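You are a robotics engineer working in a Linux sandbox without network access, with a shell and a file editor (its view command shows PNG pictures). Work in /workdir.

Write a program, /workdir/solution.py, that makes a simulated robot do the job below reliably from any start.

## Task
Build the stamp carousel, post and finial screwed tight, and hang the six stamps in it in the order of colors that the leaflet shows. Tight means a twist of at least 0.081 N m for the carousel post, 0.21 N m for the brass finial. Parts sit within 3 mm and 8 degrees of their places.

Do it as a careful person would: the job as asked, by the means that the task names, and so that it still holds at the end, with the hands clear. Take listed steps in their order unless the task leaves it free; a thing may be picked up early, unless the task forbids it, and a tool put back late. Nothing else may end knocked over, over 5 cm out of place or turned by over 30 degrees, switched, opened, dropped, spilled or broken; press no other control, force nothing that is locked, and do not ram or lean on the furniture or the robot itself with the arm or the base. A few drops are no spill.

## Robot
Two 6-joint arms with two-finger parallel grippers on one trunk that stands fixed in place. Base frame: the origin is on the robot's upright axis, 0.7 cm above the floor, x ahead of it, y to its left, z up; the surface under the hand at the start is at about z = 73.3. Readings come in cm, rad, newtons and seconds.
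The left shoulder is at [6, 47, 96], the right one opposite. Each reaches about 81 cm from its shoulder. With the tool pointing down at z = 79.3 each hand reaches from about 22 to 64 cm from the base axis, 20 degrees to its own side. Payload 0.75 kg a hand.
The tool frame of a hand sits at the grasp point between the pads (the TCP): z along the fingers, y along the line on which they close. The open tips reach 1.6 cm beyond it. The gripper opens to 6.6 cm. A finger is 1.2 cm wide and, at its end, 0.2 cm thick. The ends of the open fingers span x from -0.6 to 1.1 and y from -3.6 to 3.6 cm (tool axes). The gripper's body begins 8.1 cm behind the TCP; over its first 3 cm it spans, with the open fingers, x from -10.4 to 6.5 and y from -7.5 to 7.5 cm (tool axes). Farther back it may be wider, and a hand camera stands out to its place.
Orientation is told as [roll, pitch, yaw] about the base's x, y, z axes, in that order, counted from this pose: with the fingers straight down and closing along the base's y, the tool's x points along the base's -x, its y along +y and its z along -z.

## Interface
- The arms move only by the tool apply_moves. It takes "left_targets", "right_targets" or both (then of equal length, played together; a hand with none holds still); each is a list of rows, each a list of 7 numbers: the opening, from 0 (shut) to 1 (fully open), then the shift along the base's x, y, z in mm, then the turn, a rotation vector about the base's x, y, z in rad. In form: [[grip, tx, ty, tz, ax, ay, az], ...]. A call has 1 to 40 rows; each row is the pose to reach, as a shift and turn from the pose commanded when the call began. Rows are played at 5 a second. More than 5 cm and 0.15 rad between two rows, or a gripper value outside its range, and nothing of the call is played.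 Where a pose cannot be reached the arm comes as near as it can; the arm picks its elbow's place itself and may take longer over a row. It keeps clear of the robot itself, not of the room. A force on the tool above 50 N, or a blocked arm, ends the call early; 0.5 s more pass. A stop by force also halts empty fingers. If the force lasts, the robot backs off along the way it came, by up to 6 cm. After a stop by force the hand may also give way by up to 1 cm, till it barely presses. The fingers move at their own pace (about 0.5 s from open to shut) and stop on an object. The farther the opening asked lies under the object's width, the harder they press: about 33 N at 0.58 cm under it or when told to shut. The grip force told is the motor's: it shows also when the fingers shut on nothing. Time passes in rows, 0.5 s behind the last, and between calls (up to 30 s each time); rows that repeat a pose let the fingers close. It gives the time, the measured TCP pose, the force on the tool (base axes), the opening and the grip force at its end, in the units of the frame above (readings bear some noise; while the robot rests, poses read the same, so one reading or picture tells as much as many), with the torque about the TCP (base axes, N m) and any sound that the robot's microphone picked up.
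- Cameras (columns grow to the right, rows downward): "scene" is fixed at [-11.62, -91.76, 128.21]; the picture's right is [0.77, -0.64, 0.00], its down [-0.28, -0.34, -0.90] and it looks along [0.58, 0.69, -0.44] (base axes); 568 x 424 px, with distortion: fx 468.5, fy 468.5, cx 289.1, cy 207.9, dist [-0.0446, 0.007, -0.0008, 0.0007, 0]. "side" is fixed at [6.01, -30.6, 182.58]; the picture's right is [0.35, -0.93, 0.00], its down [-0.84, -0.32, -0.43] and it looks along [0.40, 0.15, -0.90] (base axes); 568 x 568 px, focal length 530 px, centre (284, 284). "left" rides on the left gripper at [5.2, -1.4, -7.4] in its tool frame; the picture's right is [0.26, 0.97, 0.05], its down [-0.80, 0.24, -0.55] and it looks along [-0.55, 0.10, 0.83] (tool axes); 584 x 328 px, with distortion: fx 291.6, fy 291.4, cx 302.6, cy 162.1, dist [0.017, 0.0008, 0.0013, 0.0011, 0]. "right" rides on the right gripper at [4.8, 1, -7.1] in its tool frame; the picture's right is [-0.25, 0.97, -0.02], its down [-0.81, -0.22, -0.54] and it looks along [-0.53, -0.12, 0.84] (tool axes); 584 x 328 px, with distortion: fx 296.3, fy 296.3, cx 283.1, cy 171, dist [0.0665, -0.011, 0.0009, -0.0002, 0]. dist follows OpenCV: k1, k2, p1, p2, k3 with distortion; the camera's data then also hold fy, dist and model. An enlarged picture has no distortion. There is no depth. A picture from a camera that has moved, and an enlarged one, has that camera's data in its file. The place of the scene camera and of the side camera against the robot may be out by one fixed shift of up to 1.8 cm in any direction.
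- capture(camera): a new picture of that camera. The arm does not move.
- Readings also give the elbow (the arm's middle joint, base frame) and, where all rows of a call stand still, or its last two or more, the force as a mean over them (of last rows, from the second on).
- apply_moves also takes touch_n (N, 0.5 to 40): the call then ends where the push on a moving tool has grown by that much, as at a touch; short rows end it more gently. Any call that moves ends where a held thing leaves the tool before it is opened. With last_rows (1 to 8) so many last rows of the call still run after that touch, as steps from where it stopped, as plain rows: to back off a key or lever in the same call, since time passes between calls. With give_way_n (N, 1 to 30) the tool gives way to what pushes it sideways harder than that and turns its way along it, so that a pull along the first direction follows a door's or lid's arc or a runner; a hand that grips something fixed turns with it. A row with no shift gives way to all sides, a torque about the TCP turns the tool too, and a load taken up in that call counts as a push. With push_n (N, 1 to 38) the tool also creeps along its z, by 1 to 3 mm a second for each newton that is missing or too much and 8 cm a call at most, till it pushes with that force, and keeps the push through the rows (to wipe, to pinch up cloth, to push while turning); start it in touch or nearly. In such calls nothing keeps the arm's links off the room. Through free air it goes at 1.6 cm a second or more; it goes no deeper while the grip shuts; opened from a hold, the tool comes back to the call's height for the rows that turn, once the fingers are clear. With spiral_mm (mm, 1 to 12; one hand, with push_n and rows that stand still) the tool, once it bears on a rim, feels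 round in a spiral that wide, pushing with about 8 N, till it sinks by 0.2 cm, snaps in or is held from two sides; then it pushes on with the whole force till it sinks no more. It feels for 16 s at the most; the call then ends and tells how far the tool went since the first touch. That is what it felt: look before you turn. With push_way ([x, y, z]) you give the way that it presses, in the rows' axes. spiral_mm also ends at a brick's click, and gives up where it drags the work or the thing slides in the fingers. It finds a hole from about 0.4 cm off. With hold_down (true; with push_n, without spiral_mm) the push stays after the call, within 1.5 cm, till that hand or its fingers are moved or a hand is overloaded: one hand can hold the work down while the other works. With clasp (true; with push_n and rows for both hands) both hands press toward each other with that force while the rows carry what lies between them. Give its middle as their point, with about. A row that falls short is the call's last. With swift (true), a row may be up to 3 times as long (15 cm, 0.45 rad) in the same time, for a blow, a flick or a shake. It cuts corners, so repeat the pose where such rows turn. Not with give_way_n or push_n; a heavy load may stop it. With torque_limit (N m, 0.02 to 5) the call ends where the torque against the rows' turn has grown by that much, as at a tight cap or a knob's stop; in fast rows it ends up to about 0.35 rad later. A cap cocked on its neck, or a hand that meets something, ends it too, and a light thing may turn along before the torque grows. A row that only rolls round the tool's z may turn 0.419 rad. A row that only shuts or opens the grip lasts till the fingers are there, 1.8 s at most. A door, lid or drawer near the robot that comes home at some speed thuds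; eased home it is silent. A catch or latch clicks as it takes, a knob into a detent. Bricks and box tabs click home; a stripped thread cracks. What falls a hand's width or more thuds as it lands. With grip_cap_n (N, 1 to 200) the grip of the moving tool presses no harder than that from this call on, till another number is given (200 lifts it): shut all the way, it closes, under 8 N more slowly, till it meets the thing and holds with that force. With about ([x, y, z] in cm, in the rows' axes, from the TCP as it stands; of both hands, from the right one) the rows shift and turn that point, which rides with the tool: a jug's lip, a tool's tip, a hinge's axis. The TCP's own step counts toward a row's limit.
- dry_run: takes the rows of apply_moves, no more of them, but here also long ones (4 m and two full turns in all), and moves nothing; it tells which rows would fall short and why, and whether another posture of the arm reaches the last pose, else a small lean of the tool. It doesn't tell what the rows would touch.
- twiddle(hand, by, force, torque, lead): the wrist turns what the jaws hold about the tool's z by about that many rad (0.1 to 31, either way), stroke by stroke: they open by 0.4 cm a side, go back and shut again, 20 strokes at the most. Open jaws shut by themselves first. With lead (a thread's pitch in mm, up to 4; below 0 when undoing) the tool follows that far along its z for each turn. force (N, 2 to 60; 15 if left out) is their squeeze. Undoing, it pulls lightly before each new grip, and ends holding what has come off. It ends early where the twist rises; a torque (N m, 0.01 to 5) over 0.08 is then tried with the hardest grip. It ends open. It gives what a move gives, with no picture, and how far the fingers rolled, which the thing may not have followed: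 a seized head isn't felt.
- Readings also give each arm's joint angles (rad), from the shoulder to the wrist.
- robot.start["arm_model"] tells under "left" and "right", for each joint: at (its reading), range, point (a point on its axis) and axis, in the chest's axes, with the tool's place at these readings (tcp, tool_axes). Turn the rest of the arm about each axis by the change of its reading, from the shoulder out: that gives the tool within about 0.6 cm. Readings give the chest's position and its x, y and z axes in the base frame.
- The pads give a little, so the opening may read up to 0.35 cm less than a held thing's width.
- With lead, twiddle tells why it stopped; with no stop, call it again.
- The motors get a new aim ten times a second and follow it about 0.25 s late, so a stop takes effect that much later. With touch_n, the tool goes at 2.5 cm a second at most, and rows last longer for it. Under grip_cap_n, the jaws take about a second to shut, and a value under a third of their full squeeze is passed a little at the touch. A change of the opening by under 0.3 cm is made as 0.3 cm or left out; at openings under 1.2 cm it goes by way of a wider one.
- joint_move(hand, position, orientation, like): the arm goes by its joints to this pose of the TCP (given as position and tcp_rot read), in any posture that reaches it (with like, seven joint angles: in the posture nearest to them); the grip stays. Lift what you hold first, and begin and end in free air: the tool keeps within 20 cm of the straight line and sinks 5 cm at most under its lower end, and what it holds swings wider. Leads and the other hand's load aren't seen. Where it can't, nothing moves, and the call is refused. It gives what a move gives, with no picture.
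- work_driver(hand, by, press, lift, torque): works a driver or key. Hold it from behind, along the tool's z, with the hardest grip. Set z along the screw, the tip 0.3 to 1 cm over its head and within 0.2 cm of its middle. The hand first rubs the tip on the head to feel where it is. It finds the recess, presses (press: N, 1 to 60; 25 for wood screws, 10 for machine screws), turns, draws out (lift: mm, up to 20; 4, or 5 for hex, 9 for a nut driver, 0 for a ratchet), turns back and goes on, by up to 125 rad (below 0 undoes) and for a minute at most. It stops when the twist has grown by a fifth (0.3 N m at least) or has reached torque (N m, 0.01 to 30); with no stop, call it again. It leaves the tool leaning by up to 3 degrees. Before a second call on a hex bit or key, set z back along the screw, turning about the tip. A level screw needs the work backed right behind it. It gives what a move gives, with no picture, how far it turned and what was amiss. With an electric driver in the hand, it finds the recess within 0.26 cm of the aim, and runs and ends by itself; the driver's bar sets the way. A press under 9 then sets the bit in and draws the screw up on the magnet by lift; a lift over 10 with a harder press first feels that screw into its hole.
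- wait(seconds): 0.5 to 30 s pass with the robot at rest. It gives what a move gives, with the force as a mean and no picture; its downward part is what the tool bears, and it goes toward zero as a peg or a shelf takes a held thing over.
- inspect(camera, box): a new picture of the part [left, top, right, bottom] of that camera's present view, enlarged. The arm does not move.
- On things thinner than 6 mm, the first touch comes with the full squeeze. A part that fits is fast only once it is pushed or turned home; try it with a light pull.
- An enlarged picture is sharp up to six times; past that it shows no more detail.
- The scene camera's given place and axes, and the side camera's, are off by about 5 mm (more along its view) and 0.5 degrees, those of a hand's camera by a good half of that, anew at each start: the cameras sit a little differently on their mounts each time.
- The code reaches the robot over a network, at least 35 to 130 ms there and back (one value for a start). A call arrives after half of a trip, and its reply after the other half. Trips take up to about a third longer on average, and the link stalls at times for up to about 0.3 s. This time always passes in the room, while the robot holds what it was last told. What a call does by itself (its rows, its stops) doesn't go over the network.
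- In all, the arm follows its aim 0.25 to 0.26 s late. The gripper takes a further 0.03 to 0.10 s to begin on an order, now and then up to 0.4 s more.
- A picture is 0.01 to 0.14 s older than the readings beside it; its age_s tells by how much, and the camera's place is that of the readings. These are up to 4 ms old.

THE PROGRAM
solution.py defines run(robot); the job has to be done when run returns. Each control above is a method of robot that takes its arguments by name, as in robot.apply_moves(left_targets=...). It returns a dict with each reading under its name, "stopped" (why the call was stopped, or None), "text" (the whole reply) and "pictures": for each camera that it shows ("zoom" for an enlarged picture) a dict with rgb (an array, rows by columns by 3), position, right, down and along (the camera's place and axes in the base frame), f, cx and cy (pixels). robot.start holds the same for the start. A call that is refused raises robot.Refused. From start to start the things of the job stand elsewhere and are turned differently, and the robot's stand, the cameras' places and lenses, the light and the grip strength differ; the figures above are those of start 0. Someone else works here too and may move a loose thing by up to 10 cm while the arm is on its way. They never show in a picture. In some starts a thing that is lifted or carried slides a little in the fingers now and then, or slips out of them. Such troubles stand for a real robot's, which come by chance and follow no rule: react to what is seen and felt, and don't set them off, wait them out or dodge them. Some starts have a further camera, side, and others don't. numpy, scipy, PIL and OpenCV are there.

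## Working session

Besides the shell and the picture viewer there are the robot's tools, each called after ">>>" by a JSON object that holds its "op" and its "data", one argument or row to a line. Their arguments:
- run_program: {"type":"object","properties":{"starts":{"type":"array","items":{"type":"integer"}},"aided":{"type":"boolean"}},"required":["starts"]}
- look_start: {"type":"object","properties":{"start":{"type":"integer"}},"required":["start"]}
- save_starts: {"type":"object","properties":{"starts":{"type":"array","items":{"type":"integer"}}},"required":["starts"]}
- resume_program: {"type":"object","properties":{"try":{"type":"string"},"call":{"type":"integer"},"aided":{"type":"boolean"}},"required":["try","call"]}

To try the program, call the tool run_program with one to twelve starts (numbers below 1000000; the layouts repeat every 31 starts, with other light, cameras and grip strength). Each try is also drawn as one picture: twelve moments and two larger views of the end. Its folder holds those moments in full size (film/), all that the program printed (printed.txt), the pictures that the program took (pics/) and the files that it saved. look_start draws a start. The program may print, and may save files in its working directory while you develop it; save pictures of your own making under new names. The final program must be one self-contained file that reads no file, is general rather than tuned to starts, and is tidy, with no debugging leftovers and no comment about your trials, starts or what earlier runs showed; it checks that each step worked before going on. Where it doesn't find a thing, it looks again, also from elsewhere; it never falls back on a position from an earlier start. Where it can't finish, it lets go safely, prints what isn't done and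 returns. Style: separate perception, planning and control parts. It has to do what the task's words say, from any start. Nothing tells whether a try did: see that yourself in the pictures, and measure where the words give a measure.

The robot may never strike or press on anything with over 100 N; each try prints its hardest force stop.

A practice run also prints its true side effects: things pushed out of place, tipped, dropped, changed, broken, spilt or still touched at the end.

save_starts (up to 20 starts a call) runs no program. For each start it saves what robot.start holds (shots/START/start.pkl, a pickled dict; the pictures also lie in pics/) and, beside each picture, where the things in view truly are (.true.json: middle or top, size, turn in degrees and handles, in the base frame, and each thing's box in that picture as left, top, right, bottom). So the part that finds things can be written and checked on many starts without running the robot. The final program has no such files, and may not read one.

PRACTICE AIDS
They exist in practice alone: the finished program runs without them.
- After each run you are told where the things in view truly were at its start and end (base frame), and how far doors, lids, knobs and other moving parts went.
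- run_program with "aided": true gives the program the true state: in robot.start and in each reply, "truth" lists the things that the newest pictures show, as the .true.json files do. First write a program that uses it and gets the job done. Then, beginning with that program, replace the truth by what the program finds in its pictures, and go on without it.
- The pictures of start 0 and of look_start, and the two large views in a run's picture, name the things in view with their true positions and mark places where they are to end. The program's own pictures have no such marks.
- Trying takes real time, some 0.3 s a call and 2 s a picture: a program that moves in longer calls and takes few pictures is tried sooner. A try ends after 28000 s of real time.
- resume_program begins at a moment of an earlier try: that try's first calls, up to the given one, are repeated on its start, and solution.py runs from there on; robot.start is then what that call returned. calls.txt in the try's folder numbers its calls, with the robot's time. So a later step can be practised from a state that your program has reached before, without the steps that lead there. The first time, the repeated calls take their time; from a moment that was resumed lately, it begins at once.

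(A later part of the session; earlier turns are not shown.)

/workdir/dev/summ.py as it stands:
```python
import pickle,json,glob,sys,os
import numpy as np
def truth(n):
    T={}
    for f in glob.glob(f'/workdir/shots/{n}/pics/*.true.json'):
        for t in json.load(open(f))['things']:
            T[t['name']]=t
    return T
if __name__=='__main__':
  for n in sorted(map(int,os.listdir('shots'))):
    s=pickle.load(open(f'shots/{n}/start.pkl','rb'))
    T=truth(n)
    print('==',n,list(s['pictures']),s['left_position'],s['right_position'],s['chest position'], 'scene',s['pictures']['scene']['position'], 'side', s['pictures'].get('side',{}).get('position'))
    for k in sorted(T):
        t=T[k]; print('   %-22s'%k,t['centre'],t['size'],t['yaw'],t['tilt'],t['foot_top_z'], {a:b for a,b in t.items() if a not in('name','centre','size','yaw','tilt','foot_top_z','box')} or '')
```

View /workdir/view/side0.png

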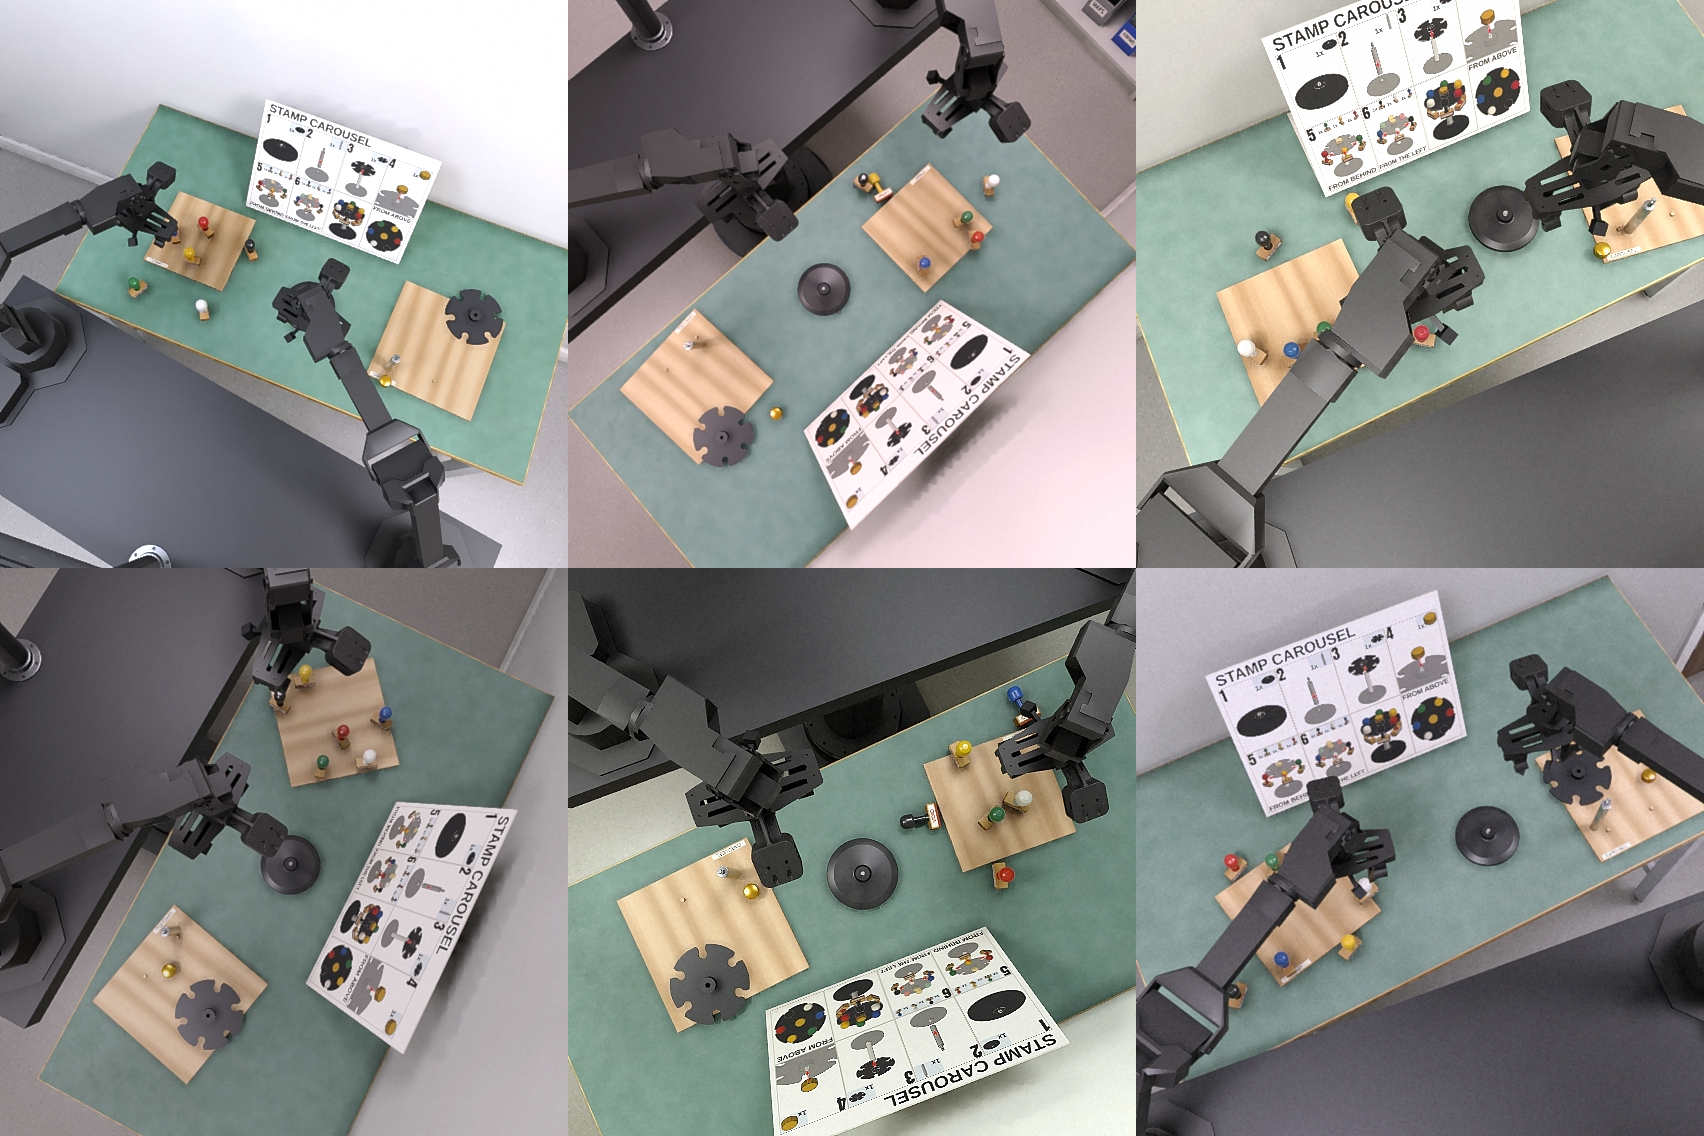

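View /workdir/view/scene0.png

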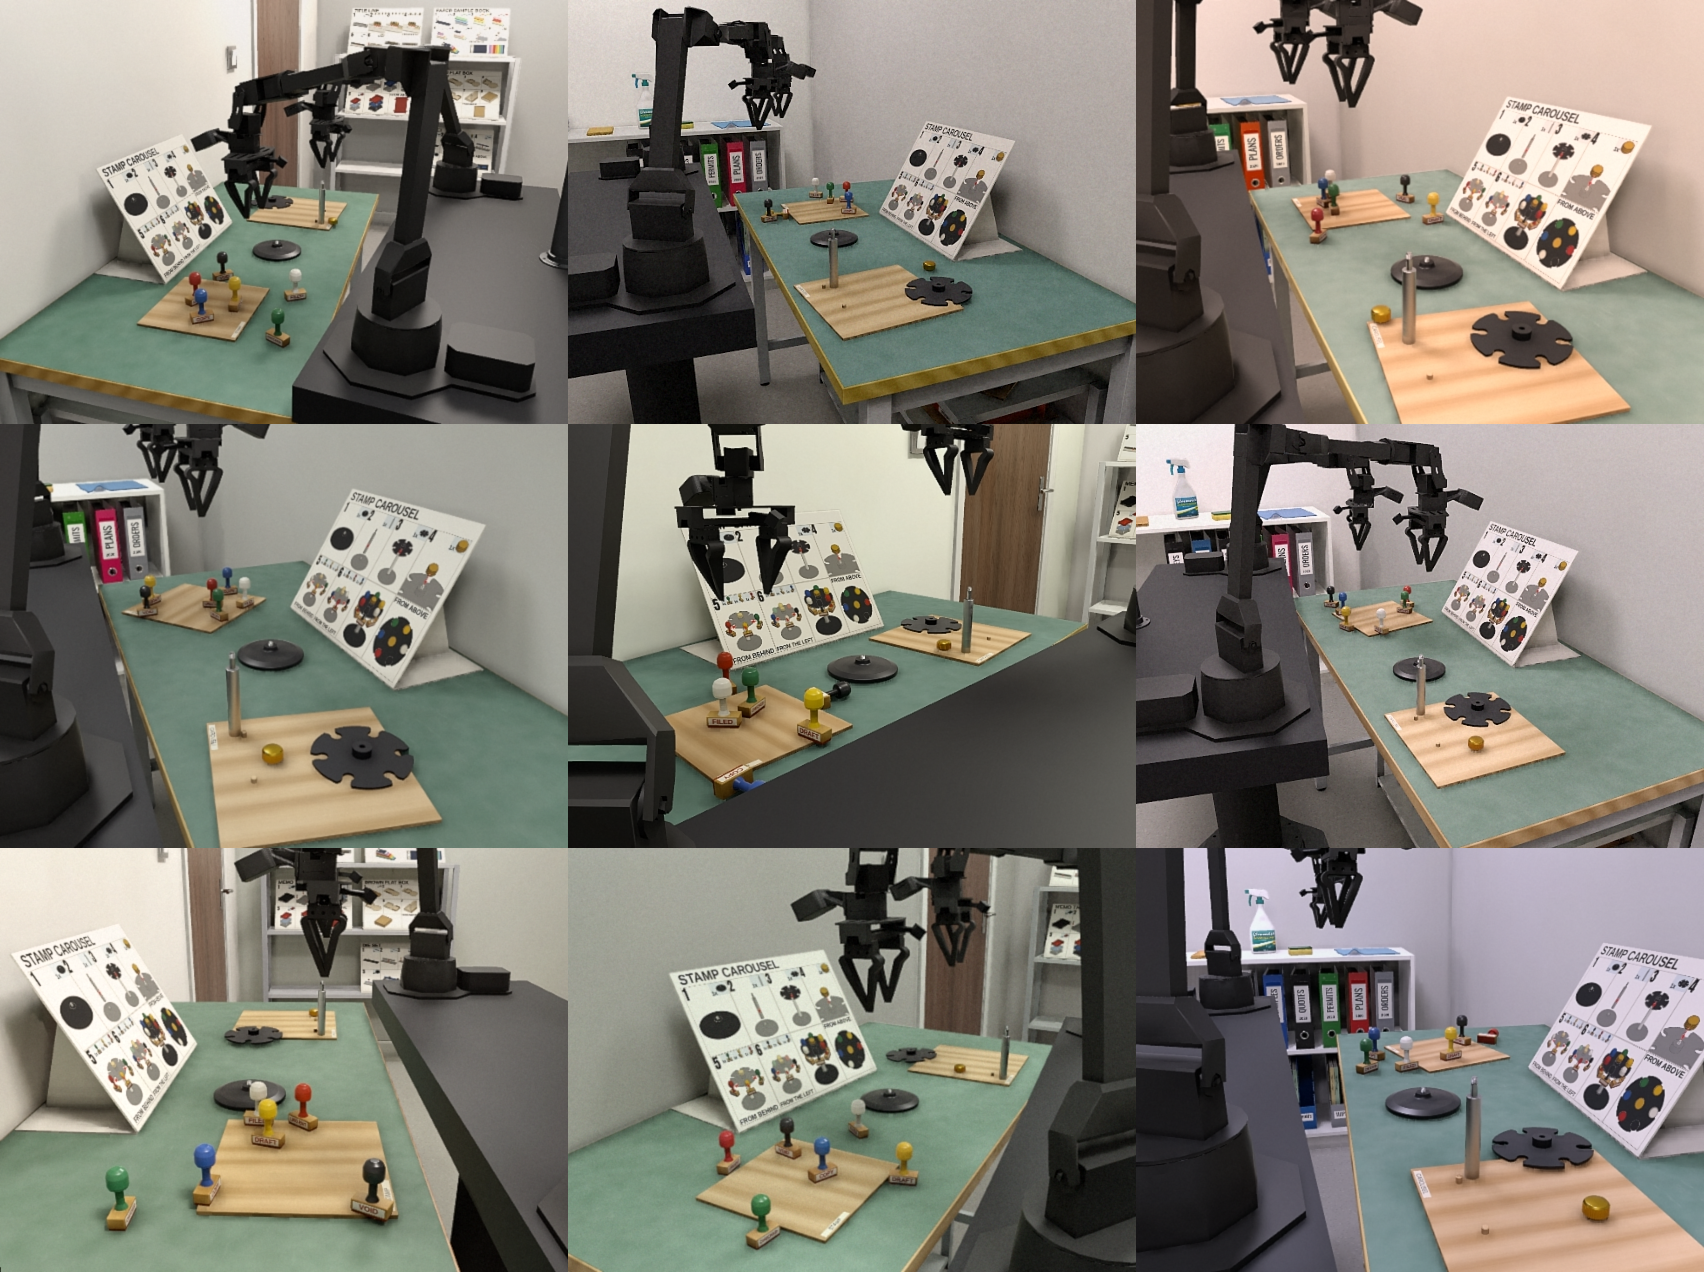

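>>> {"op": "save_starts", "data": {
  "starts": [20,21,22,23,24,25,26,27,28,29,30,31,32,33,62,63]
}}

```text
shots/20: start.pkl, pics/000_scene.true.json, pics/000_right.true.json, pics/000_left.true.json, pics/000_side.true.json
shots/21: start.pkl, pics/000_scene.true.json, pics/000_right.true.json, pics/000_left.true.json, pics/000_side.true.json
shots/22: start.pkl, pics/000_scene.true.json, pics/000_right.true.json, pics/000_left.true.json, pics/000_side.true.json
shots/23: start.pkl, pics/000_scene.true.json, pics/000_right.true.json, pics/000_left.true.json, pics/000_side.true.json
shots/24: start.pkl, pics/000_scene.true.json, pics/000_right.true.json, pics/000_left.true.json, pics/000_side.true.json
shots/25: start.pkl, pics/000_scene.true.json, pics/000_right.true.json, pics/000_left.true.json, pics/000_side.true.json
shots/26: start.pkl, pics/000_scene.true.json, pics/000_right.true.json, pics/000_left.true.json, pics/000_side.true.json
shots/27: start.pkl, pics/000_scene.true.json, pics/000_right.true.json, pics/000_left.true.json, pics/000_side.true.json
shots/28: start.pkl, pics/000_scene.true.json, pics/000_right.true.json, pics/000_left.true.json, pics/000_side.true.json
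shots/29: start.pkl, pics/000_scene.true.json, pics/000_right.true.json, pics/000_left.true.json, pics/000_side.true.json
shots/30: start.pkl, pics/000_scene.true.json, pics/000_right.true.json, pics/000_left.true.json, pics/000_side.true.json
shots/31: start.pkl, pics/000_scene.true.json, pics/000_right.true.json, pics/000_left.true.json, pics/000_side.true.json
shots/32: start.pkl, pics/000_scene.true.json, pics/000_right.true.json, pics/000_left.true.json, pics/000_side.true.json
shots/33: start.pkl, pics/000_scene.true.json, pics/000_right.true.json, pics/000_left.true.json, pics/000_side.true.json
shots/62: start.pkl, pics/000_scene.true.json, pics/000_right.true.json, pics/000_left.true.json, pics/000_side.true.json
shots/63: start.pkl, pics/000_scene.true.json, pics/000_right.true.json, pics/000_left.true.json, pics/000_side.true.json
```

```bash
cd /workdir && cat > solution.py <<'E'
import numpy as np, pickle
def proj(p, X):
    d=np.array(X)-p['position']
    return p['cx']+p['f']*(d@p['right'])/(d@p['along']), p['cy']+p['f']*(d@p['down'])/(d@p['along'])
def run(robot):
    s=robot.start
    print(s['truth'])
    T={t['name']:t for t in s['truth']}
    p=s['pictures']['scene']
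    for name,r in [('carousel foot',45),('carousel post',55),('stamp holder disc',60),('brass finial',20),('red office stamp',25),('yellow office stamp',25)]:
        u,v=proj(p,T[name]['centre'])
        o=robot.inspect(camera='scene',box=[int(u-r),int(v-r),int(u+r),int(v+r)])
        print(name,{k:(v if k!='rgb' else v.shape) for k,v in o['pictures']['zoom'].items()}, o['text'])
    p=s['pictures']['side']
    for b in ([130,20,270,120],[260,0,400,100],[150,90,290,200],[270,50,400,170]):
        o=robot.inspect(camera='side',box=b)
        print({k:(v if k!='rgb' else v.shape) for k,v in o['pictures']['zoom'].items()})
    o=robot.inspect(camera='scene',box=[305,90,495,295])
    o=robot.apply_moves(left_targets=[[1,0,20,20,0,0,0]]*3)
    print(o['text']); print(list(o), list(o['pictures']))
    o=robot.dry_run(left_targets=[[1,0,20,20,0,0,0],[1,700,20,20,0,0,0]])
    print(o)
    o=robot.capture(camera='left')
    print(o['text']); print(list(o), list(o['pictures']))
    print([a for a in dir(robot) if not a.startswith('_')])
E
```

```text
(no output)
```

>>> {"op": "run_program", "data": {
  "starts": [3],
  "aided": true
}}

```text
start 3: the program ran to its end; ended at 2 s after 14 calls; force stops 0; side effects: none; picture: runs/003_start3/film.png
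truly, at the start (base frame, cm): carousel foot middle [45.2, -14.6, 76.0], turned 91.0 degrees; stamp holder disc middle [49.4, -38.9, 75.9], turned 87.0 degrees; red office stamp middle [30.3, 7.6, 77.9], turned 56.0 degrees; yellow office stamp middle [56.4, 9.7, 77.9], turned 8.0 degrees; green office stamp middle [36.7, 21.9, 78.5], turned 84.0 degrees; blue office stamp middle [35.5, 27.9, 78.5], turned 104.0 degrees; white office stamp middle [38.6, 34.5, 78.5], turned 36.0 degrees; black office stamp middle [55.7, 26.2, 77.9], turned -58.0 degrees; carousel post middle [34.7, -34.2, 81.6], turned -174.0 degrees; brass finial middle [32.8, -27.6, 76.1], turned -54.0 degrees; stamp board middle [40.8, 25.0, 74.7], turned -87.0 degrees; carousel board middle [42.2, -41.5, 75.2], turned -96.0 degrees
truly, at the end (base frame, cm): carousel foot middle [45.2, -14.6, 76.0], turned 91.0 degrees; stamp holder disc middle [49.4, -38.9, 75.9], turned 87.0 degrees; red office stamp middle [30.3, 7.6, 77.9], turned 56.0 degrees; yellow office stamp middle [56.4, 9.7, 77.9], turned 8.0 degrees; green office stamp middle [36.7, 21.9, 78.5], turned 84.0 degrees; blue office stamp middle [35.5, 27.9, 78.5], turned 104.0 degrees; white office stamp middle [38.6, 34.5, 78.5], turned 36.0 degrees; black office stamp middle [55.7, 26.2, 77.9], turned -58.0 degrees; carousel post middle [34.7, -34.2, 81.6], turned -174.0 degrees; brass finial middle [32.8, -27.6, 76.1], turned -54.0 degrees; stamp board middle [40.8, 25.0, 74.7], turned -87.0 degrees; carousel board middle [42.2, -41.5, 75.2], turned -96.0 degrees
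ft_moment', 'left_gripper_width', 'left_finger_force', 'left_joint angles', 'left_elbow', 'right_position', 'right_tcp_rot', 'right_ft_force', 'right_mean force', 'right_moment', 'right_gripper_width', 'right_finger_force', 'right_joint angles', 'right_elbow', "left joints allow a turn about the tool's z of", 'chest position', 'chest axes', 'truth', 'pictures'] []
{'stopped': None, 'text': 'left hand would fall short: row 2 (row 2: joint 5 at its end (1 is at the shoulder); short by 55.1 cm and 0.0 rad; no clear posture reaches the last pose from here)', 'left hand would fall short': 'row 2 (row 2: joint 5 at its end (1 is at the shoulder); short by 55.1 cm and 0.0 rad; no clear posture reaches the last pose from here)', 'truth': [{'name': 'carousel foot', 'centre': [45.2, -14.6, 76.0], 'size': [12.7, 12.7, 3.2], 'yaw': 91.0, 'tilt': 0, 'foot_top_z': [74.4, 77.6]}, {'name': 'stamp holder disc', 'centre': [49.4, -38.9, 75.9], 'size': [13.8, 14.0, 1.6], 'yaw': 87.0, 'tilt': 0, 'foot_top_z': [75.1, 76.7]}, {'name': 'red office stamp', 'centre': [30.3, 7.6, 77.9], 'size': [4.5, 2.6, 6.9], 'yaw': 56.0, 'tilt': 0, 'foot_top_z': [74.4, 81.3]}, {'name': 'yellow office stamp', 'centre': [56.4, 9.7, 77.9], 'size': [4.5, 2.6, 6.9], 'yaw': 8.0, 'tilt': 0, 'foot_top_z': [74.4, 81.3]}, {'name': 'green office stamp', 'centre': [36.7, 21.9, 78.5], 'size': [4.5, 2.6, 6.9], 'yaw': 84.0, 'tilt': 0, 'foot_top_z': [75.0, 81.9]}, {'name': 'blue office stamp', 'centre': [35.5, 27.9, 78.5], 'size': [4.5, 2.6, 6.9], 'yaw': 104.0, 'tilt': 0, 'foot_top_z': [75.0, 81.9]}, {'name': 'white office stamp', 'centre': [38.6, 34.5, 78.5], 'size': [4.5, 2.6, 6.9], 'yaw': 36.0, 'tilt': 0, 'foot_top_z': [75.0, 81.9]}, {'name': 'black office stamp', 'centre': [55.7, 26.2, 77.9], 'size': [4.5, 2.6, 6.9], 'yaw':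 -58.0, 'tilt': 0, 'foot_top_z': [74.4, 81.3]}, {'name': 'carousel post', 'centre': [34.7, -34.2, 81.6], 'size': [1.8, 1.8, 13.0], 'yaw': -174.0, 'tilt': 0, 'foot_top_z': [75.1, 88.1]}, {'name': 'brass finial', 'centre': [32.8, -27.6, 76.1], 'size': [2.9, 2.9, 2.0], 'yaw': -54.0, 'tilt': 0, 'foot_top_z': [75.1, 77.1]}, {'name': 'stamp board', 'centre': [40.8, 25.0, 74.7], 'size': [23.7, 22.7, 0.6], 'yaw': -87.0, 'tilt': 0, 'foot_top_z': [74.4, 75.0]}, {'name': 'carousel board', 'centre': [42.2, -41.5, 75.2], 'size': [25.7, 25.7, 1.5], 'yaw': -96.0, 'tilt': 0, 'foot_top_z': [74.4, 76.0]}], 'pictures': {}}
taken
['stopped', 'text', 'taken', 'truth', 'pictures'] ['left']
['Refused', 'start']
```

```bash
cd /workdir && ls -R runs/003_start3; cut -c1-700 runs/003_start3/printed.txt | head -60; cat runs/003_start3/calls.txt
```

```text
runs/003_start3:
calls.txt
film
film.png
pics
printed.txt
solution.py

runs/003_start3/film:
00_0s.png
01_0s.png
02_0s.png
03_0s.png
04_0s.png
05_0s.png
06_2s.png
07_2s.png
08_2s.png
09_2s.png
10_2s.png
11_2s.png

runs/003_start3/pics:
000_left.json
000_left.png
000_right.json
000_right.png
000_scene.json
000_scene.png
000_side.json
000_side.png
001_zoom.json
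001_zoom.png
002_zoom.json
002_zoom.png
003_zoom.json
003_zoom.png
004_zoom.json
004_zoom.png
005_zoom.json
005_zoom.png
006_zoom.json
006_zoom.png
007_zoom.json
007_zoom.png
008_zoom.json
008_zoom.png
009_zoom.json
009_zoom.png
010_zoom.json
010_zoom.png
011_zoom.json
011_zoom.png
014_left.json
014_left.png
[{'name': 'carousel foot', 'centre': [45.2, -14.6, 76.0], 'size': [12.7, 12.7, 3.2], 'yaw': 91.0, 'tilt': 0, 'foot_top_z': [74.4, 77.6]}, {'name': 'stamp holder disc', 'centre': [49.4, -38.9, 75.9], 'size': [13.8, 14.0, 1.6], 'yaw': 87.0, 'tilt': 0, 'foot_top_z': [75.1, 76.7]}, {'name': 'red office stamp', 'centre': [30.3, 7.6, 77.9], 'size': [4.5, 2.6, 6.9], 'yaw': 56.0, 'tilt': 0, 'foot_top_z': [74.4, 81.3]}, {'name': 'yellow office stamp', 'centre': [56.4, 9.7, 77.9], 'size': [4.5, 2.6, 6.9], 'yaw': 8.0, 'tilt': 0, 'foot_top_z': [74.4, 81.3]}, {'name': 'green office stamp', 'centre': [36.7, 21.9, 78.5], 'size': [4.5, 2.6, 6.9], 'yaw': 84.0, 'tilt': 0, 'foot_top_z': [75.0, 81.9]}, {'name':
carousel foot {'position': array([ 12.95, -92.74, 116.11]), 'right': array([ 0.9401, -0.3408,  0.    ]), 'down': array([-0.1103, -0.3042, -0.9462]), 'along': array([ 0.3225,  0.8895, -0.3236]), 'f': 2454.2, 'cx': 186.9, 'cy': -69.3, 'age_s': 0.098, 'rgb': (421, 568, 3)} 4.67 times; it has an f, cx and cy of its own
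carousel post {'position': array([ 12.95, -92.74, 116.11]), 'right': array([ 0.9401, -0.3408,  0.    ]), 'down': array([-0.1103, -0.3042, -0.9462]), 'along': array([ 0.3225,  0.8895, -0.3236]), 'f': 2004.0, 'cx': 269.7, 'cy': -144.3, 'age_s': 0.056, 'rgb': (421, 568, 3)} 3.81 times; it has an f, cx and cy of its own
stamp holder disc {'position': array([ 12.95, -92.74, 116.11]), 'right': array([ 0.9401, -0.3408,  0.    ]), 'down': array([-0.1103, -0.3042, -0.9462]), 'along': array([ 0.3225,  0.8895, -0.3236]), 'f': 1817.2, 'cx': -116.1, 'cy': -231.4, 'age_s': 0.069, 'rgb': (421, 568, 3)} 3.46 times; it has an f, cx and cy of its own
brass finial {'position': array([ 12.95, -92.74, 116.11]), 'right': array([ 0.9401, -0.3408,  0.    ]), 'down': array([-0.1103, -0.3042, -0.9462]), 'along': array([ 0.3225,  0.8895, -0.3236]), 'f': 5509.0, 'cx': 539.4, 'cy': -911.0, 'age_s': 0.093, 'rgb': (421, 568, 3)} 10.48 times; it has an f, cx and cy of its own
red office stamp {'position': array([ 12.95, -92.74, 116.11]), 'right': array([ 0.9401, -0.3408,  0.    ]), 'down': array([-0.1103, -0.3042, -0.9462]), 'along': array([ 0.3225,  0.8895, -0.3236]), 'f': 4425.9, 'cx': 1028.5, 'cy': 59.9, 'age_s': 0.05, 'rgb': (421, 568, 3)} 8.42 times; it has an f, cx and cy of its own
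yellow office stamp {'position': array([ 12.95, -92.74, 116.11]), 'right': array([ 0.9401, -0.3408,  0.    ]), 'down': array([-0.1103, -0.3042, -0.9462]), 'along': array([ 0.3225,  0.8895, -0.3236]), 'f': 4433.4, 'cx': 67.2, 'cy': 211.5, 'age_s': 0.084, 'rgb': (421, 568, 3)} 8.43 times; it has an f, cx and cy of its own
{'position': array([ 10.4 ,  15.65, 180.13]), 'right': array([-0.3789, -0.9254,  0.    ]), 'down': array([-0.8846,  0.3622, -0.2937]), 'along': array([ 0.2718, -0.1113, -0.9559]), 'f': 2541.7, 'cx': 624.8, 'cy': 1152.2, 'age_s': 0.084, 'rgb': (568, 568, 3)}
{'position': array([ 10.4 ,  15.65, 180.13]), 'right': array([-0.3789, -0.9254,  0.    ]), 'down': array([-0.8846,  0.3622, -0.2937]), 'along': array([ 0.2718, -0.1113, -0.9559]), 'f': 2541.7, 'cx': 97.4, 'cy': 1152.2, 'age_s': 0.051, 'rgb': (568, 568, 3)}
{'position': array([ 10.4 ,  15.65, 180.13]), 'right': array([-0.3789, -0.9254,  0.    ]), 'down': array([-0.8846,  0.3622, -0.2937]), 'along': array([ 0.2718, -0.1113, -0.9559]), 'f': 2541.7, 'cx': 543.7, 'cy': 847.9, 'age_s': 0.075, 'rgb': (568, 568, 3)}
{'position': array([ 10.4 ,  15.65, 180.13]), 'right': array([-0.3789, -0.9254,  0.    ]), 'down': array([-0.8846,  0.3622, -0.2937]), 'along': array([ 0.2718, -0.1113, -0.9559]), 'f': 2737.2, 'cx': 61.2, 'cy': 1044.2, 'age_s': 0.062, 'rgb': (568, 568, 3)}
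clock: 2.2
left_position: [27.42, 11.59, 108.6]
left_tcp_rot: [0.017, 0.013, 0.0]
left_ft_force: [6.3, -11.5, 2.0]
left_mean force: [7.55, -14.16, 4.18]
left_moment: [-0.29, -0.26, 0.04]
left_gripper_width: 6.6
left_finger_force: 0.1
left_joint angles: [1.026, 0.213, 0.0, 1.206, 0.002, 1.744, 1.026]
left_elbow: [12.29, 36.61, 124.1]
right_position: [32.42, -14.38, 105.96]
right_tcp_rot: [-0.011, 0.009, 0.0]
right_ft_force: [-3.0, -3.7, -3.2]
right_mean force: [-2.33, -4.02, -3.44]
right_moment: [0.27, -0.13, 0.04]
right_gripper_width: 6.6
right_finger_force: 0.1
right_joint angles: [0.89, 0.218, 0.0, 1.288, 0.0, 1.649, 0.89]
right_elbow: [13.69, -37.38, 124.0]
left joints allow a turn about the tool's z of: [4.014, -1.92]
chest position: [-0.01, 0.0, 96.0]
chest axes: [[1.0, 0.0, 0.0], [0.0, 1.0, 0.0], [0.0, 0.0, 1.0]]
['stopped', 'text', 'clock', 'left_position', 'left_tcp_rot', 'left_ft_force', 'left_mean force', 'left_moment', 'left_gripper_width', 'left_finger_force', 'left_joint angles', 'left_elbow', 'right_position', 'right_tcp_rot', 'right_ft_force', 'right_mean force', 'right_moment', 'right_gripper_width', 'right_finger_force', 'right_joint angles', 'right_elbow', "left joints allow a turn about the tool's z of", 'chest position', 'chest axes', 'truth', 'pictures'] []
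{'stopped': None, 'text': 'left hand would fall short: row 2 (row 2: joint 5 at its end (1 is at the shoulder); short by 55.1 cm and 0.0 rad; no clear posture reaches the last pose from here)', 'left hand would fall short': 'row 2 (row 2: joint 5 at its end (1 is at the shoulder); short by 55.1 cm and 0.0 rad; no clear posture reaches the last pose from here)', 'truth': [{'name': 'carousel foot', 'centre': [45.2, -14.6, 76.0], 'size': [12.7, 12.7, 3.2], 'yaw': 91.0, 'tilt': 0, 'foot_top_z': [74.4, 77.6]}, {'name': 'stamp holder disc', 'centre': [49.4, -38.9, 75.9], 'size': [13.8, 14.0, 1.6], 'yaw': 87.0, 'tilt': 0, 'foot_top_z': [75.1, 76.7]}, {'name': 'red office stamp', 'centre': [30.3, 7.
taken
['stopped', 'text', 'taken', 'truth', 'pictures'] ['left']
['Refused', 'start']
1 0.1 s inspect
2 0.2 s inspect
3 0.2 s inspect
4 0.3 s inspect
5 0.4 s inspect
6 0.5 s inspect
7 0.6 s inspect
8 0.7 s inspect
9 0.8 s inspect
10 0.9 s inspect
11 1.0 s inspect
12 2.2 s apply_moves
13 2.3 s dry_run
14 2.4 s capture
```

```bash
cd /workdir && cat > dev/mont.py <<'E'
import sys,cv2,numpy as np,os
def mont(files,out,cols=3,w=None,label=True):
    ims=[cv2.imread(f) if isinstance(f,str) else f for f in files]
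    if w: ims=[cv2.resize(i,(w,int(i.shape[0]*w/i.shape[1])),interpolation=cv2.INTER_AREA if w<i.shape[1] else cv2.INTER_CUBIC) for i in ims]
    H=max(i.shape[0] for i in ims);W=max(i.shape[1] for i in ims)
    rows=(len(ims)+cols-1)//cols
    M=np.zeros((rows*H,min(cols,len(ims))*W,3),np.uint8)
    for k,i in enumerate(ims):
        i=i.copy()
        if label and isinstance(files[k],str): cv2.putText(i,os.path.basename(files[k])[:-4],(3,12),0,0.42,(255,0,255),1)
        M[k//cols*H:k//cols*H+i.shape[0],k%cols*W:k%cols*W+i.shape[1]]=i
    cv2.imwrite(out,M)
if __name__=='__main__':
    mont(sys.argv[4:],sys.argv[1],int(sys.argv[2]),int(sys.argv[3]) or None)
E
P=runs/003_start3/pics; python3 dev/mont.py view/a.png 3 0 $P/00[1-6]_zoom.png;  python3 dev/mont.py view/b.png 2 0 $P/00[7-9]_zoom.png $P/010_zoom.png
```

```text
(no output)
```

View /workdir/view/a.png

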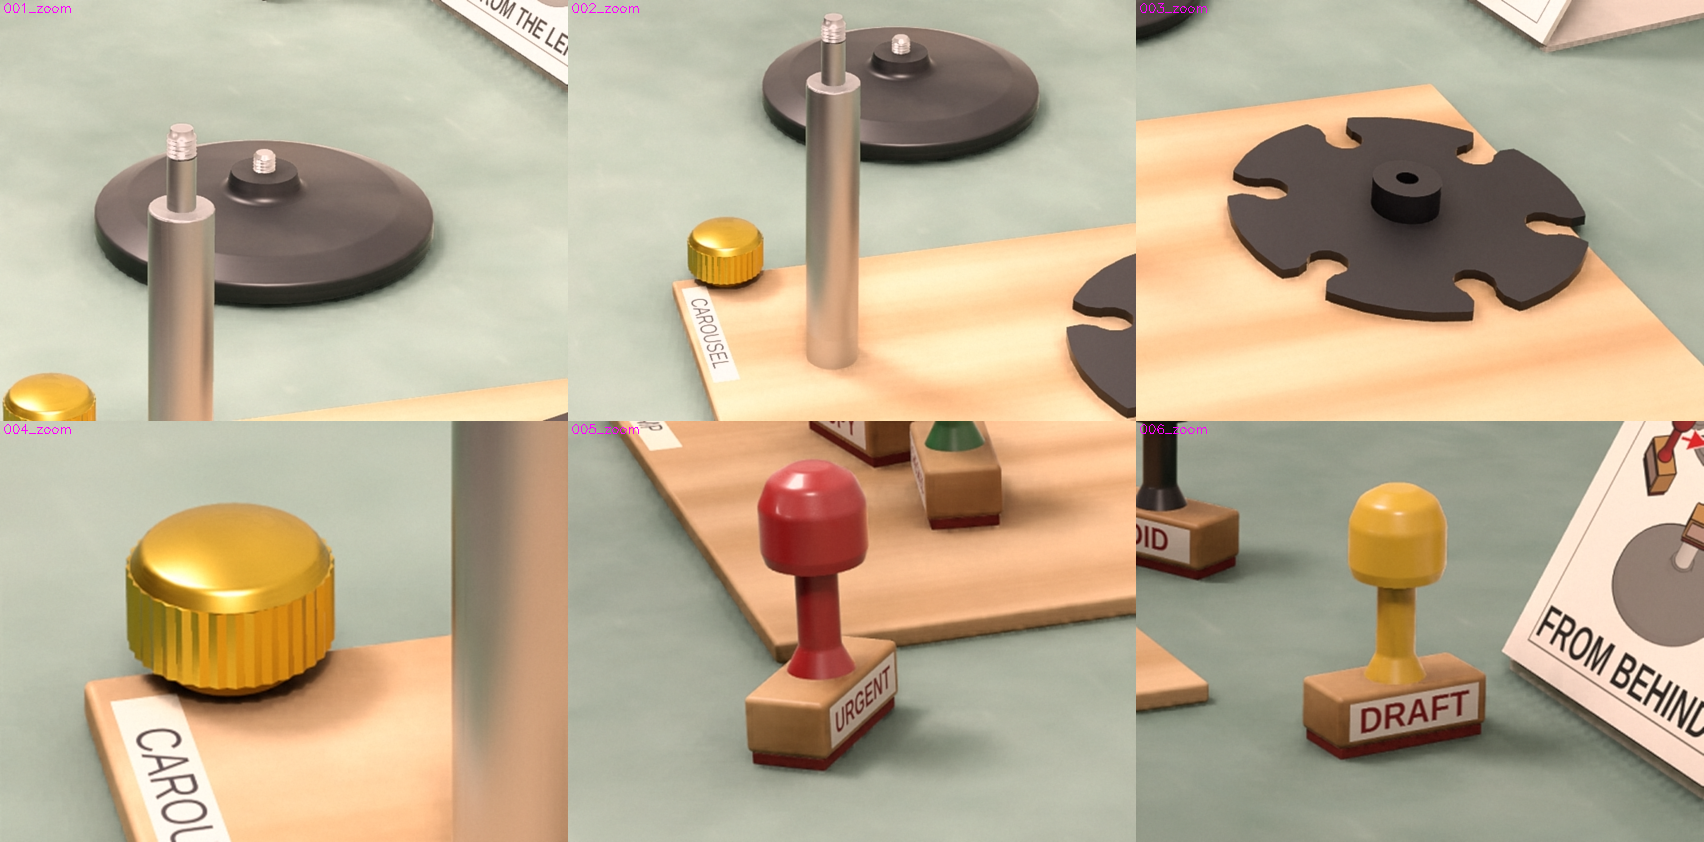

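View /workdir/view/b.png

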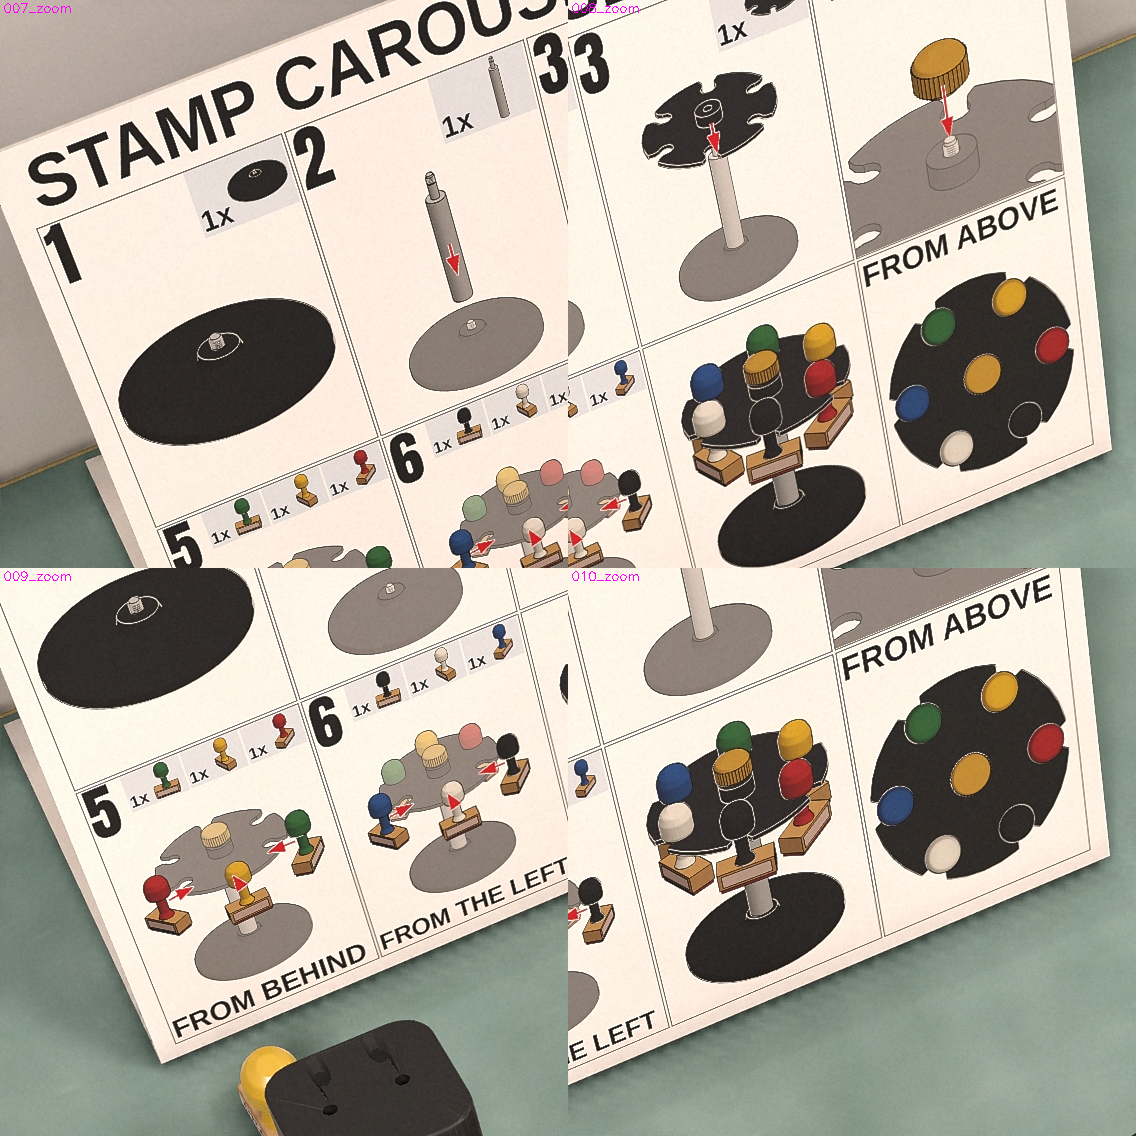

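```bash
cd /workdir && cat > dev/s2.py <<'E'
import sys; sys.path.insert(0,'dev')
from summ import *
L=np.array([6,47]);R=np.array([6,-47])
for n in sorted(map(int,os.listdir('shots'))):
    s=pickle.load(open(f'shots/{n}/start.pkl','rb'))
    T=truth(n)
    def d(k,S): return np.linalg.norm(np.array(T[k]['centre'][:2])-S) if k in T else -1
    f=T['carousel foot']
    st=[k for k in T if 'office' in k]
    def xy(k): return '(%.0f,%.0f)'%tuple(T[k]['centre'][:2]) if k in T else '-'
    print('%2d s%.2f z%.1f foot%s L%.0f R%.0f'%(n,f['size'][0]/12.5,f['foot_top_z'][0],xy('carousel foot'),d('carousel foot',L),d('carousel foot',R)),
      *['%s%s R%.0f t%d'%(k.split()[-1][:3],xy(k),d(k,R),T[k]['tilt']) if k in T else '-' for k in('carousel post','stamp holder disc','brass finial')],
      'st',' '.join('%.0f%s'%(d(k,L),'*' if T[k]['tilt']>45 else ('t%d'%T[k]['tilt'] if T[k]['tilt'] else '')) for k in st), 'cam',np.round(s['pictures']['scene']['position']).astype(int),int(s['pictures']['scene']['f']),'lf',xy('carousel leaflet'))
    for k in T:
        if not any(w in k for w in('office','carousel','stamp','finial')): print('   other',T[k])
E
python3 dev/s2.py; python3 dev/mont.py view/a.png 5 380 $(for n in $(seq 10 33) 62; do echo shots/$n/pics/000_scene.png; done)
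```

```text
 0 s1.00 z73.3 foot(42,-10) L68 R51 pos(37,-44) R31 t0 dis(54,-54) R48 t0 fin(28,-44) R23 t0 st 61* 54* 54 50 48 47 cam [-12 -92 128] 468 lf (66,-14)
 1 s1.03 z74.2 foot(46,-1) L62 R61 pos(41,-25) R42 t0 dis(63,-37) R58 t0 fin(38,-25) R39 t0 st 47 40 25 41 37 53 cam [ -4 117 131] 525 lf (74,7)
 2 s0.96 z73.7 foot(45,-9) L68 R55 pos(36,-37) R32 t0 dis(55,-47) R49 t0 fin(59,-35) R54 t0 st 58 43* 53 61 48 43 cam [   8 -133  120] 541 lf -
 3 s1.02 z74.4 foot(45,-15) L73 R51 pos(35,-34) R31 t0 dis(49,-39) R44 t0 fin(33,-28) R33 t0 st 46 63 40 35 35 54 cam [ 13 -93 116] 525 lf -
 4 s1.00 z74.5 foot(46,-9) L69 R55 pos(32,-32) R30 t0 dis(46,-44) R40 t0 fin(35,-40) R30 t0 st 53 31 51 47 46 35 cam [ 13 -95 119] 541 lf (69,-8)
 5 s1.03 z74.7 foot(47,-16) L75 R52 pos(39,-37) R34 t0 dis(56,-48) R50 t0 fin(43,-35) R39 t0 st 64 47 55 33* 50 61* cam [-17  51 110] 541 lf -
 6 s0.97 z74.1 foot(43,-22) L79 R44 pos(38,-42) R32 t0 dis(49,-43) R43 t0 fin(43,-56) R38 t0 st 52 46 53 37 56 30 cam [  11 -130  127] 541 lf (72,-5)
 7 s0.98 z74.6 foot(45,-2) L63 R59 pos(32,-37) R28 t0 dis(47,-36) R43 t0 fin(33,-54) R28 t0 st 48 47 52 45 53 28 cam [ 37  81 112] 536 lf (69,-9)
 8 s0.93 z74.6 foot(45,-7) L67 R56 pos(27,-29) R28 t0 dis(52,-37) R47 t3 fin(37,-29) R36 t0 st 55 37 37 43 55 52 cam [  7  88 116] 558 lf (69,-5)
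 9 s1.07 z74.4 foot(40,-9) L65 R51 pos(38,-35) R34 t0 dis(51,-31) R48 t4 fin(48,-48) R42 t0 st 51 57 44 41 66* 58 cam [ 15 -91 111] 526 lf -
10 s0.92 z74.5 foot(48,-6) L68 R59 pos(35,-25) R37 t0 dis(44,-40) R38 t0 fin(61,-32) R57 t0 st 53* 46 58 57 33 63 cam [  1 -85 123] 478 lf -
11 s0.94 z73.8 foot(52,-11) L74 R59 pos(47,-27) R46 t0 dis(59,-28) R56 t0 fin(45,-52) R39 t0 st 43 43 65 55* 59 34 cam [ 19 -93 118] 474 lf -
12 s0.92 z74.7 foot(42,-21) L77 R45 pos(40,-39) R35 t0 dis(53,-42) R47 t0 fin(44,-53) R39 t0 st 41 57 43 62 67 51 cam [  34 -100  115] 492 lf (75,-11)
13 s0.95 z74.9 foot(52,-6) L70 R61 pos(35,-35) R32 t0 dis(55,-34) R51 t0 fin(39,-49) R33 t0 st 34 61 39 51 51 57 cam [ 21  81 108] 454 lf -
14 s1.06 z73.8 foot(44,-3) L63 R58 pos(36,-31) R34 t0 dis(50,-52) R45 t0 fin(39,-26) R39 t32 st 60 27 47 34 56 52 cam [  15 -104  111] 536 lf (76,-4)
15 s0.96 z73.4 foot(41,4) L56 R62 pos(38,-21) R41 t0 dis(50,-43) R44 t0 fin(39,-28) R38 t0 st 49 44* 25 41 41 31 cam [ -6  82 118] 531 lf (70,-6)
16 s0.98 z73.7 foot(45,-11) L70 R53 pos(44,-33) R41 t0 dis(49,-50) R43 t0 fin(28,-45) R22 t0 st 37 40 30 61 47 56 cam [ -7 115 122] 536 lf (73,-9)
17 s0.97 z74.7 foot(53,-3) L68 R65 pos(37,-28) R36 t0 dis(55,-38) R50 t0 fin(46,-36) R41 t0 st 53 57 28 30 40 43 cam [ 33 -98 111] 531 lf (74,0)
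18 s0.95 z74.7 foot(40,2) L56 R60 pos(38,-32) R35 t0 dis(49,-19) R52 t0 fin(48,-43) R42 t0 st 49 40 27 32 53 60 cam [ 15  90 114] 553 lf (78,11)
19 s1.05 z74.1 foot(48,-8) L69 R58 pos(39,-29) R38 t0 dis(57,-42) R51 t0 fin(40,-47) R35 t0 st 47 55 36 46 37 27 cam [  1  80 122] 541 lf (74,6)
20 s1.05 z73.5 foot(48,-8) L70 R57 pos(40,-30) R38 t0 dis(56,-44) R50 t0 fin(59,-32) R55 t0 st 42 51 35 43 60 47 cam [ 12  82 126] 541 lf -
21 s0.99 z73.5 foot(46,-7) L67 R56 pos(40,-25) R40 t0 dis(33,-43) R28 t0 fin(45,-29) R43 t0 st 27* 42 56 45 46* 36 cam [  4  74 123] 450 lf (72,-15)
22 s0.98 z73.3 foot(39,-9) L65 R51 pos(33,-24) R35 t0 dis(45,-29) R43 t0 fin(28,-28) R29 t0 st 50 39 44 36 28 53 cam [ 13  88 120] 525 lf (69,-3)
23 s1.00 z73.5 foot(53,-3) L68 R64 pos(50,-25) R49 t0 dis(67,-38) R62 t0 fin(70,-22) R68 t0 st 43 50 57 41 53 57 cam [  5  83 119] 547 lf -
24 s0.94 z73.6 foot(44,-8) L67 R54 pos(34,-37) R30 t0 dis(40,-48) R34 t0 fin(51,-29) R48 t0 st 37 47 48 56 33 29 cam [  1 -92 129] 500 lf (71,-6)
25 s1.02 z73.1 foot(53,-9) L73 R60 pos(34,-35) R31 t0 dis(51,-30) R48 t0 fin(53,-51) R47 t0 st 58 45 54 68 53 63 cam [ 64 -94 114] 459 lf -
26 s0.98 z73.4 foot(52,-23) L84 R52 pos(43,-44) R37 t0 dis(60,-60) R55 t0 fin(32,-43) R27 t0 st 50 59 55 45 31 63 cam [-29  50 126] 541 lf (75,-17)
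27 s0.95 z73.7 foot(48,-8) L69 R58 pos(34,-32) R32 t0 dis(46,-51) R40 t0 fin(42,-32) R39 t0 st 68 48 36 55 62 41 cam [ 24  77 118] 468 lf -
28 s1.06 z73.6 foot(43,-7) L65 R54 pos(29,-33) R27 t0 dis(46,-30) R44 t0 fin(48,-47) R42 t0 st 36* 50 42 31 62 49 cam [ 24 -92 111] 511 lf (72,-7)
29 s0.92 z74.1 foot(40,-6) L63 R53 pos(37,-38) R32 t0 dis(46,-32) R42 t3 fin(32,-54) R27 t0 st 32 34 47 26 50 31 cam [-32  44 128] 536 lf (64,-7)
30 s0.96 z74.2 foot(52,1) L65 R67 pos(40,-21) R43 t0 dis(50,-37) R45 t0 fin(45,-22) R46 t0 st 44 54* 37 65 50 51 cam [ 13  89 111] 541 lf -
31 s1.00 z73.3 foot(42,-10) L68 R51 pos(37,-44) R31 t0 dis(54,-54) R48 t0 fin(28,-44) R23 t0 st 61* 55* 54 50 48 47 cam [ 55  78 108] 528 lf (66,-14)
32 s1.03 z74.2 foot(46,-1) L62 R61 pos(41,-25) R42 t0 dis(63,-37) R58 t0 fin(38,-25) R39 t0 st 47 40 25 41 37 53 cam [ 18 -96 119] 498 lf (74,7)
33 s0.96 z73.7 foot(45,-9) L68 R55 pos(36,-37) R32 t0 dis(55,-47) R49 t0 fin(59,-35) R54 t0 st 58 43* 53 61 48 43 cam [  0 -94 108] 529 lf (75,-12)
62 s1.00 z73.3 foot(42,-10) L68 R51 pos(37,-44) R31 t0 dis(54,-54) R48 t0 fin(28,-44) R23 t0 st 61* 54* 54 50 48 47 cam [-10 -93 128] 475 lf (66,-14)
63 s1.03 z74.2 foot(46,-1) L62 R61 pos(41,-25) R42 t0 dis(63,-37) R58 t0 fin(38,-25) R39 t0 st 47 40 25 41 37 53 cam [   2 -123  141] 531 lf -
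```

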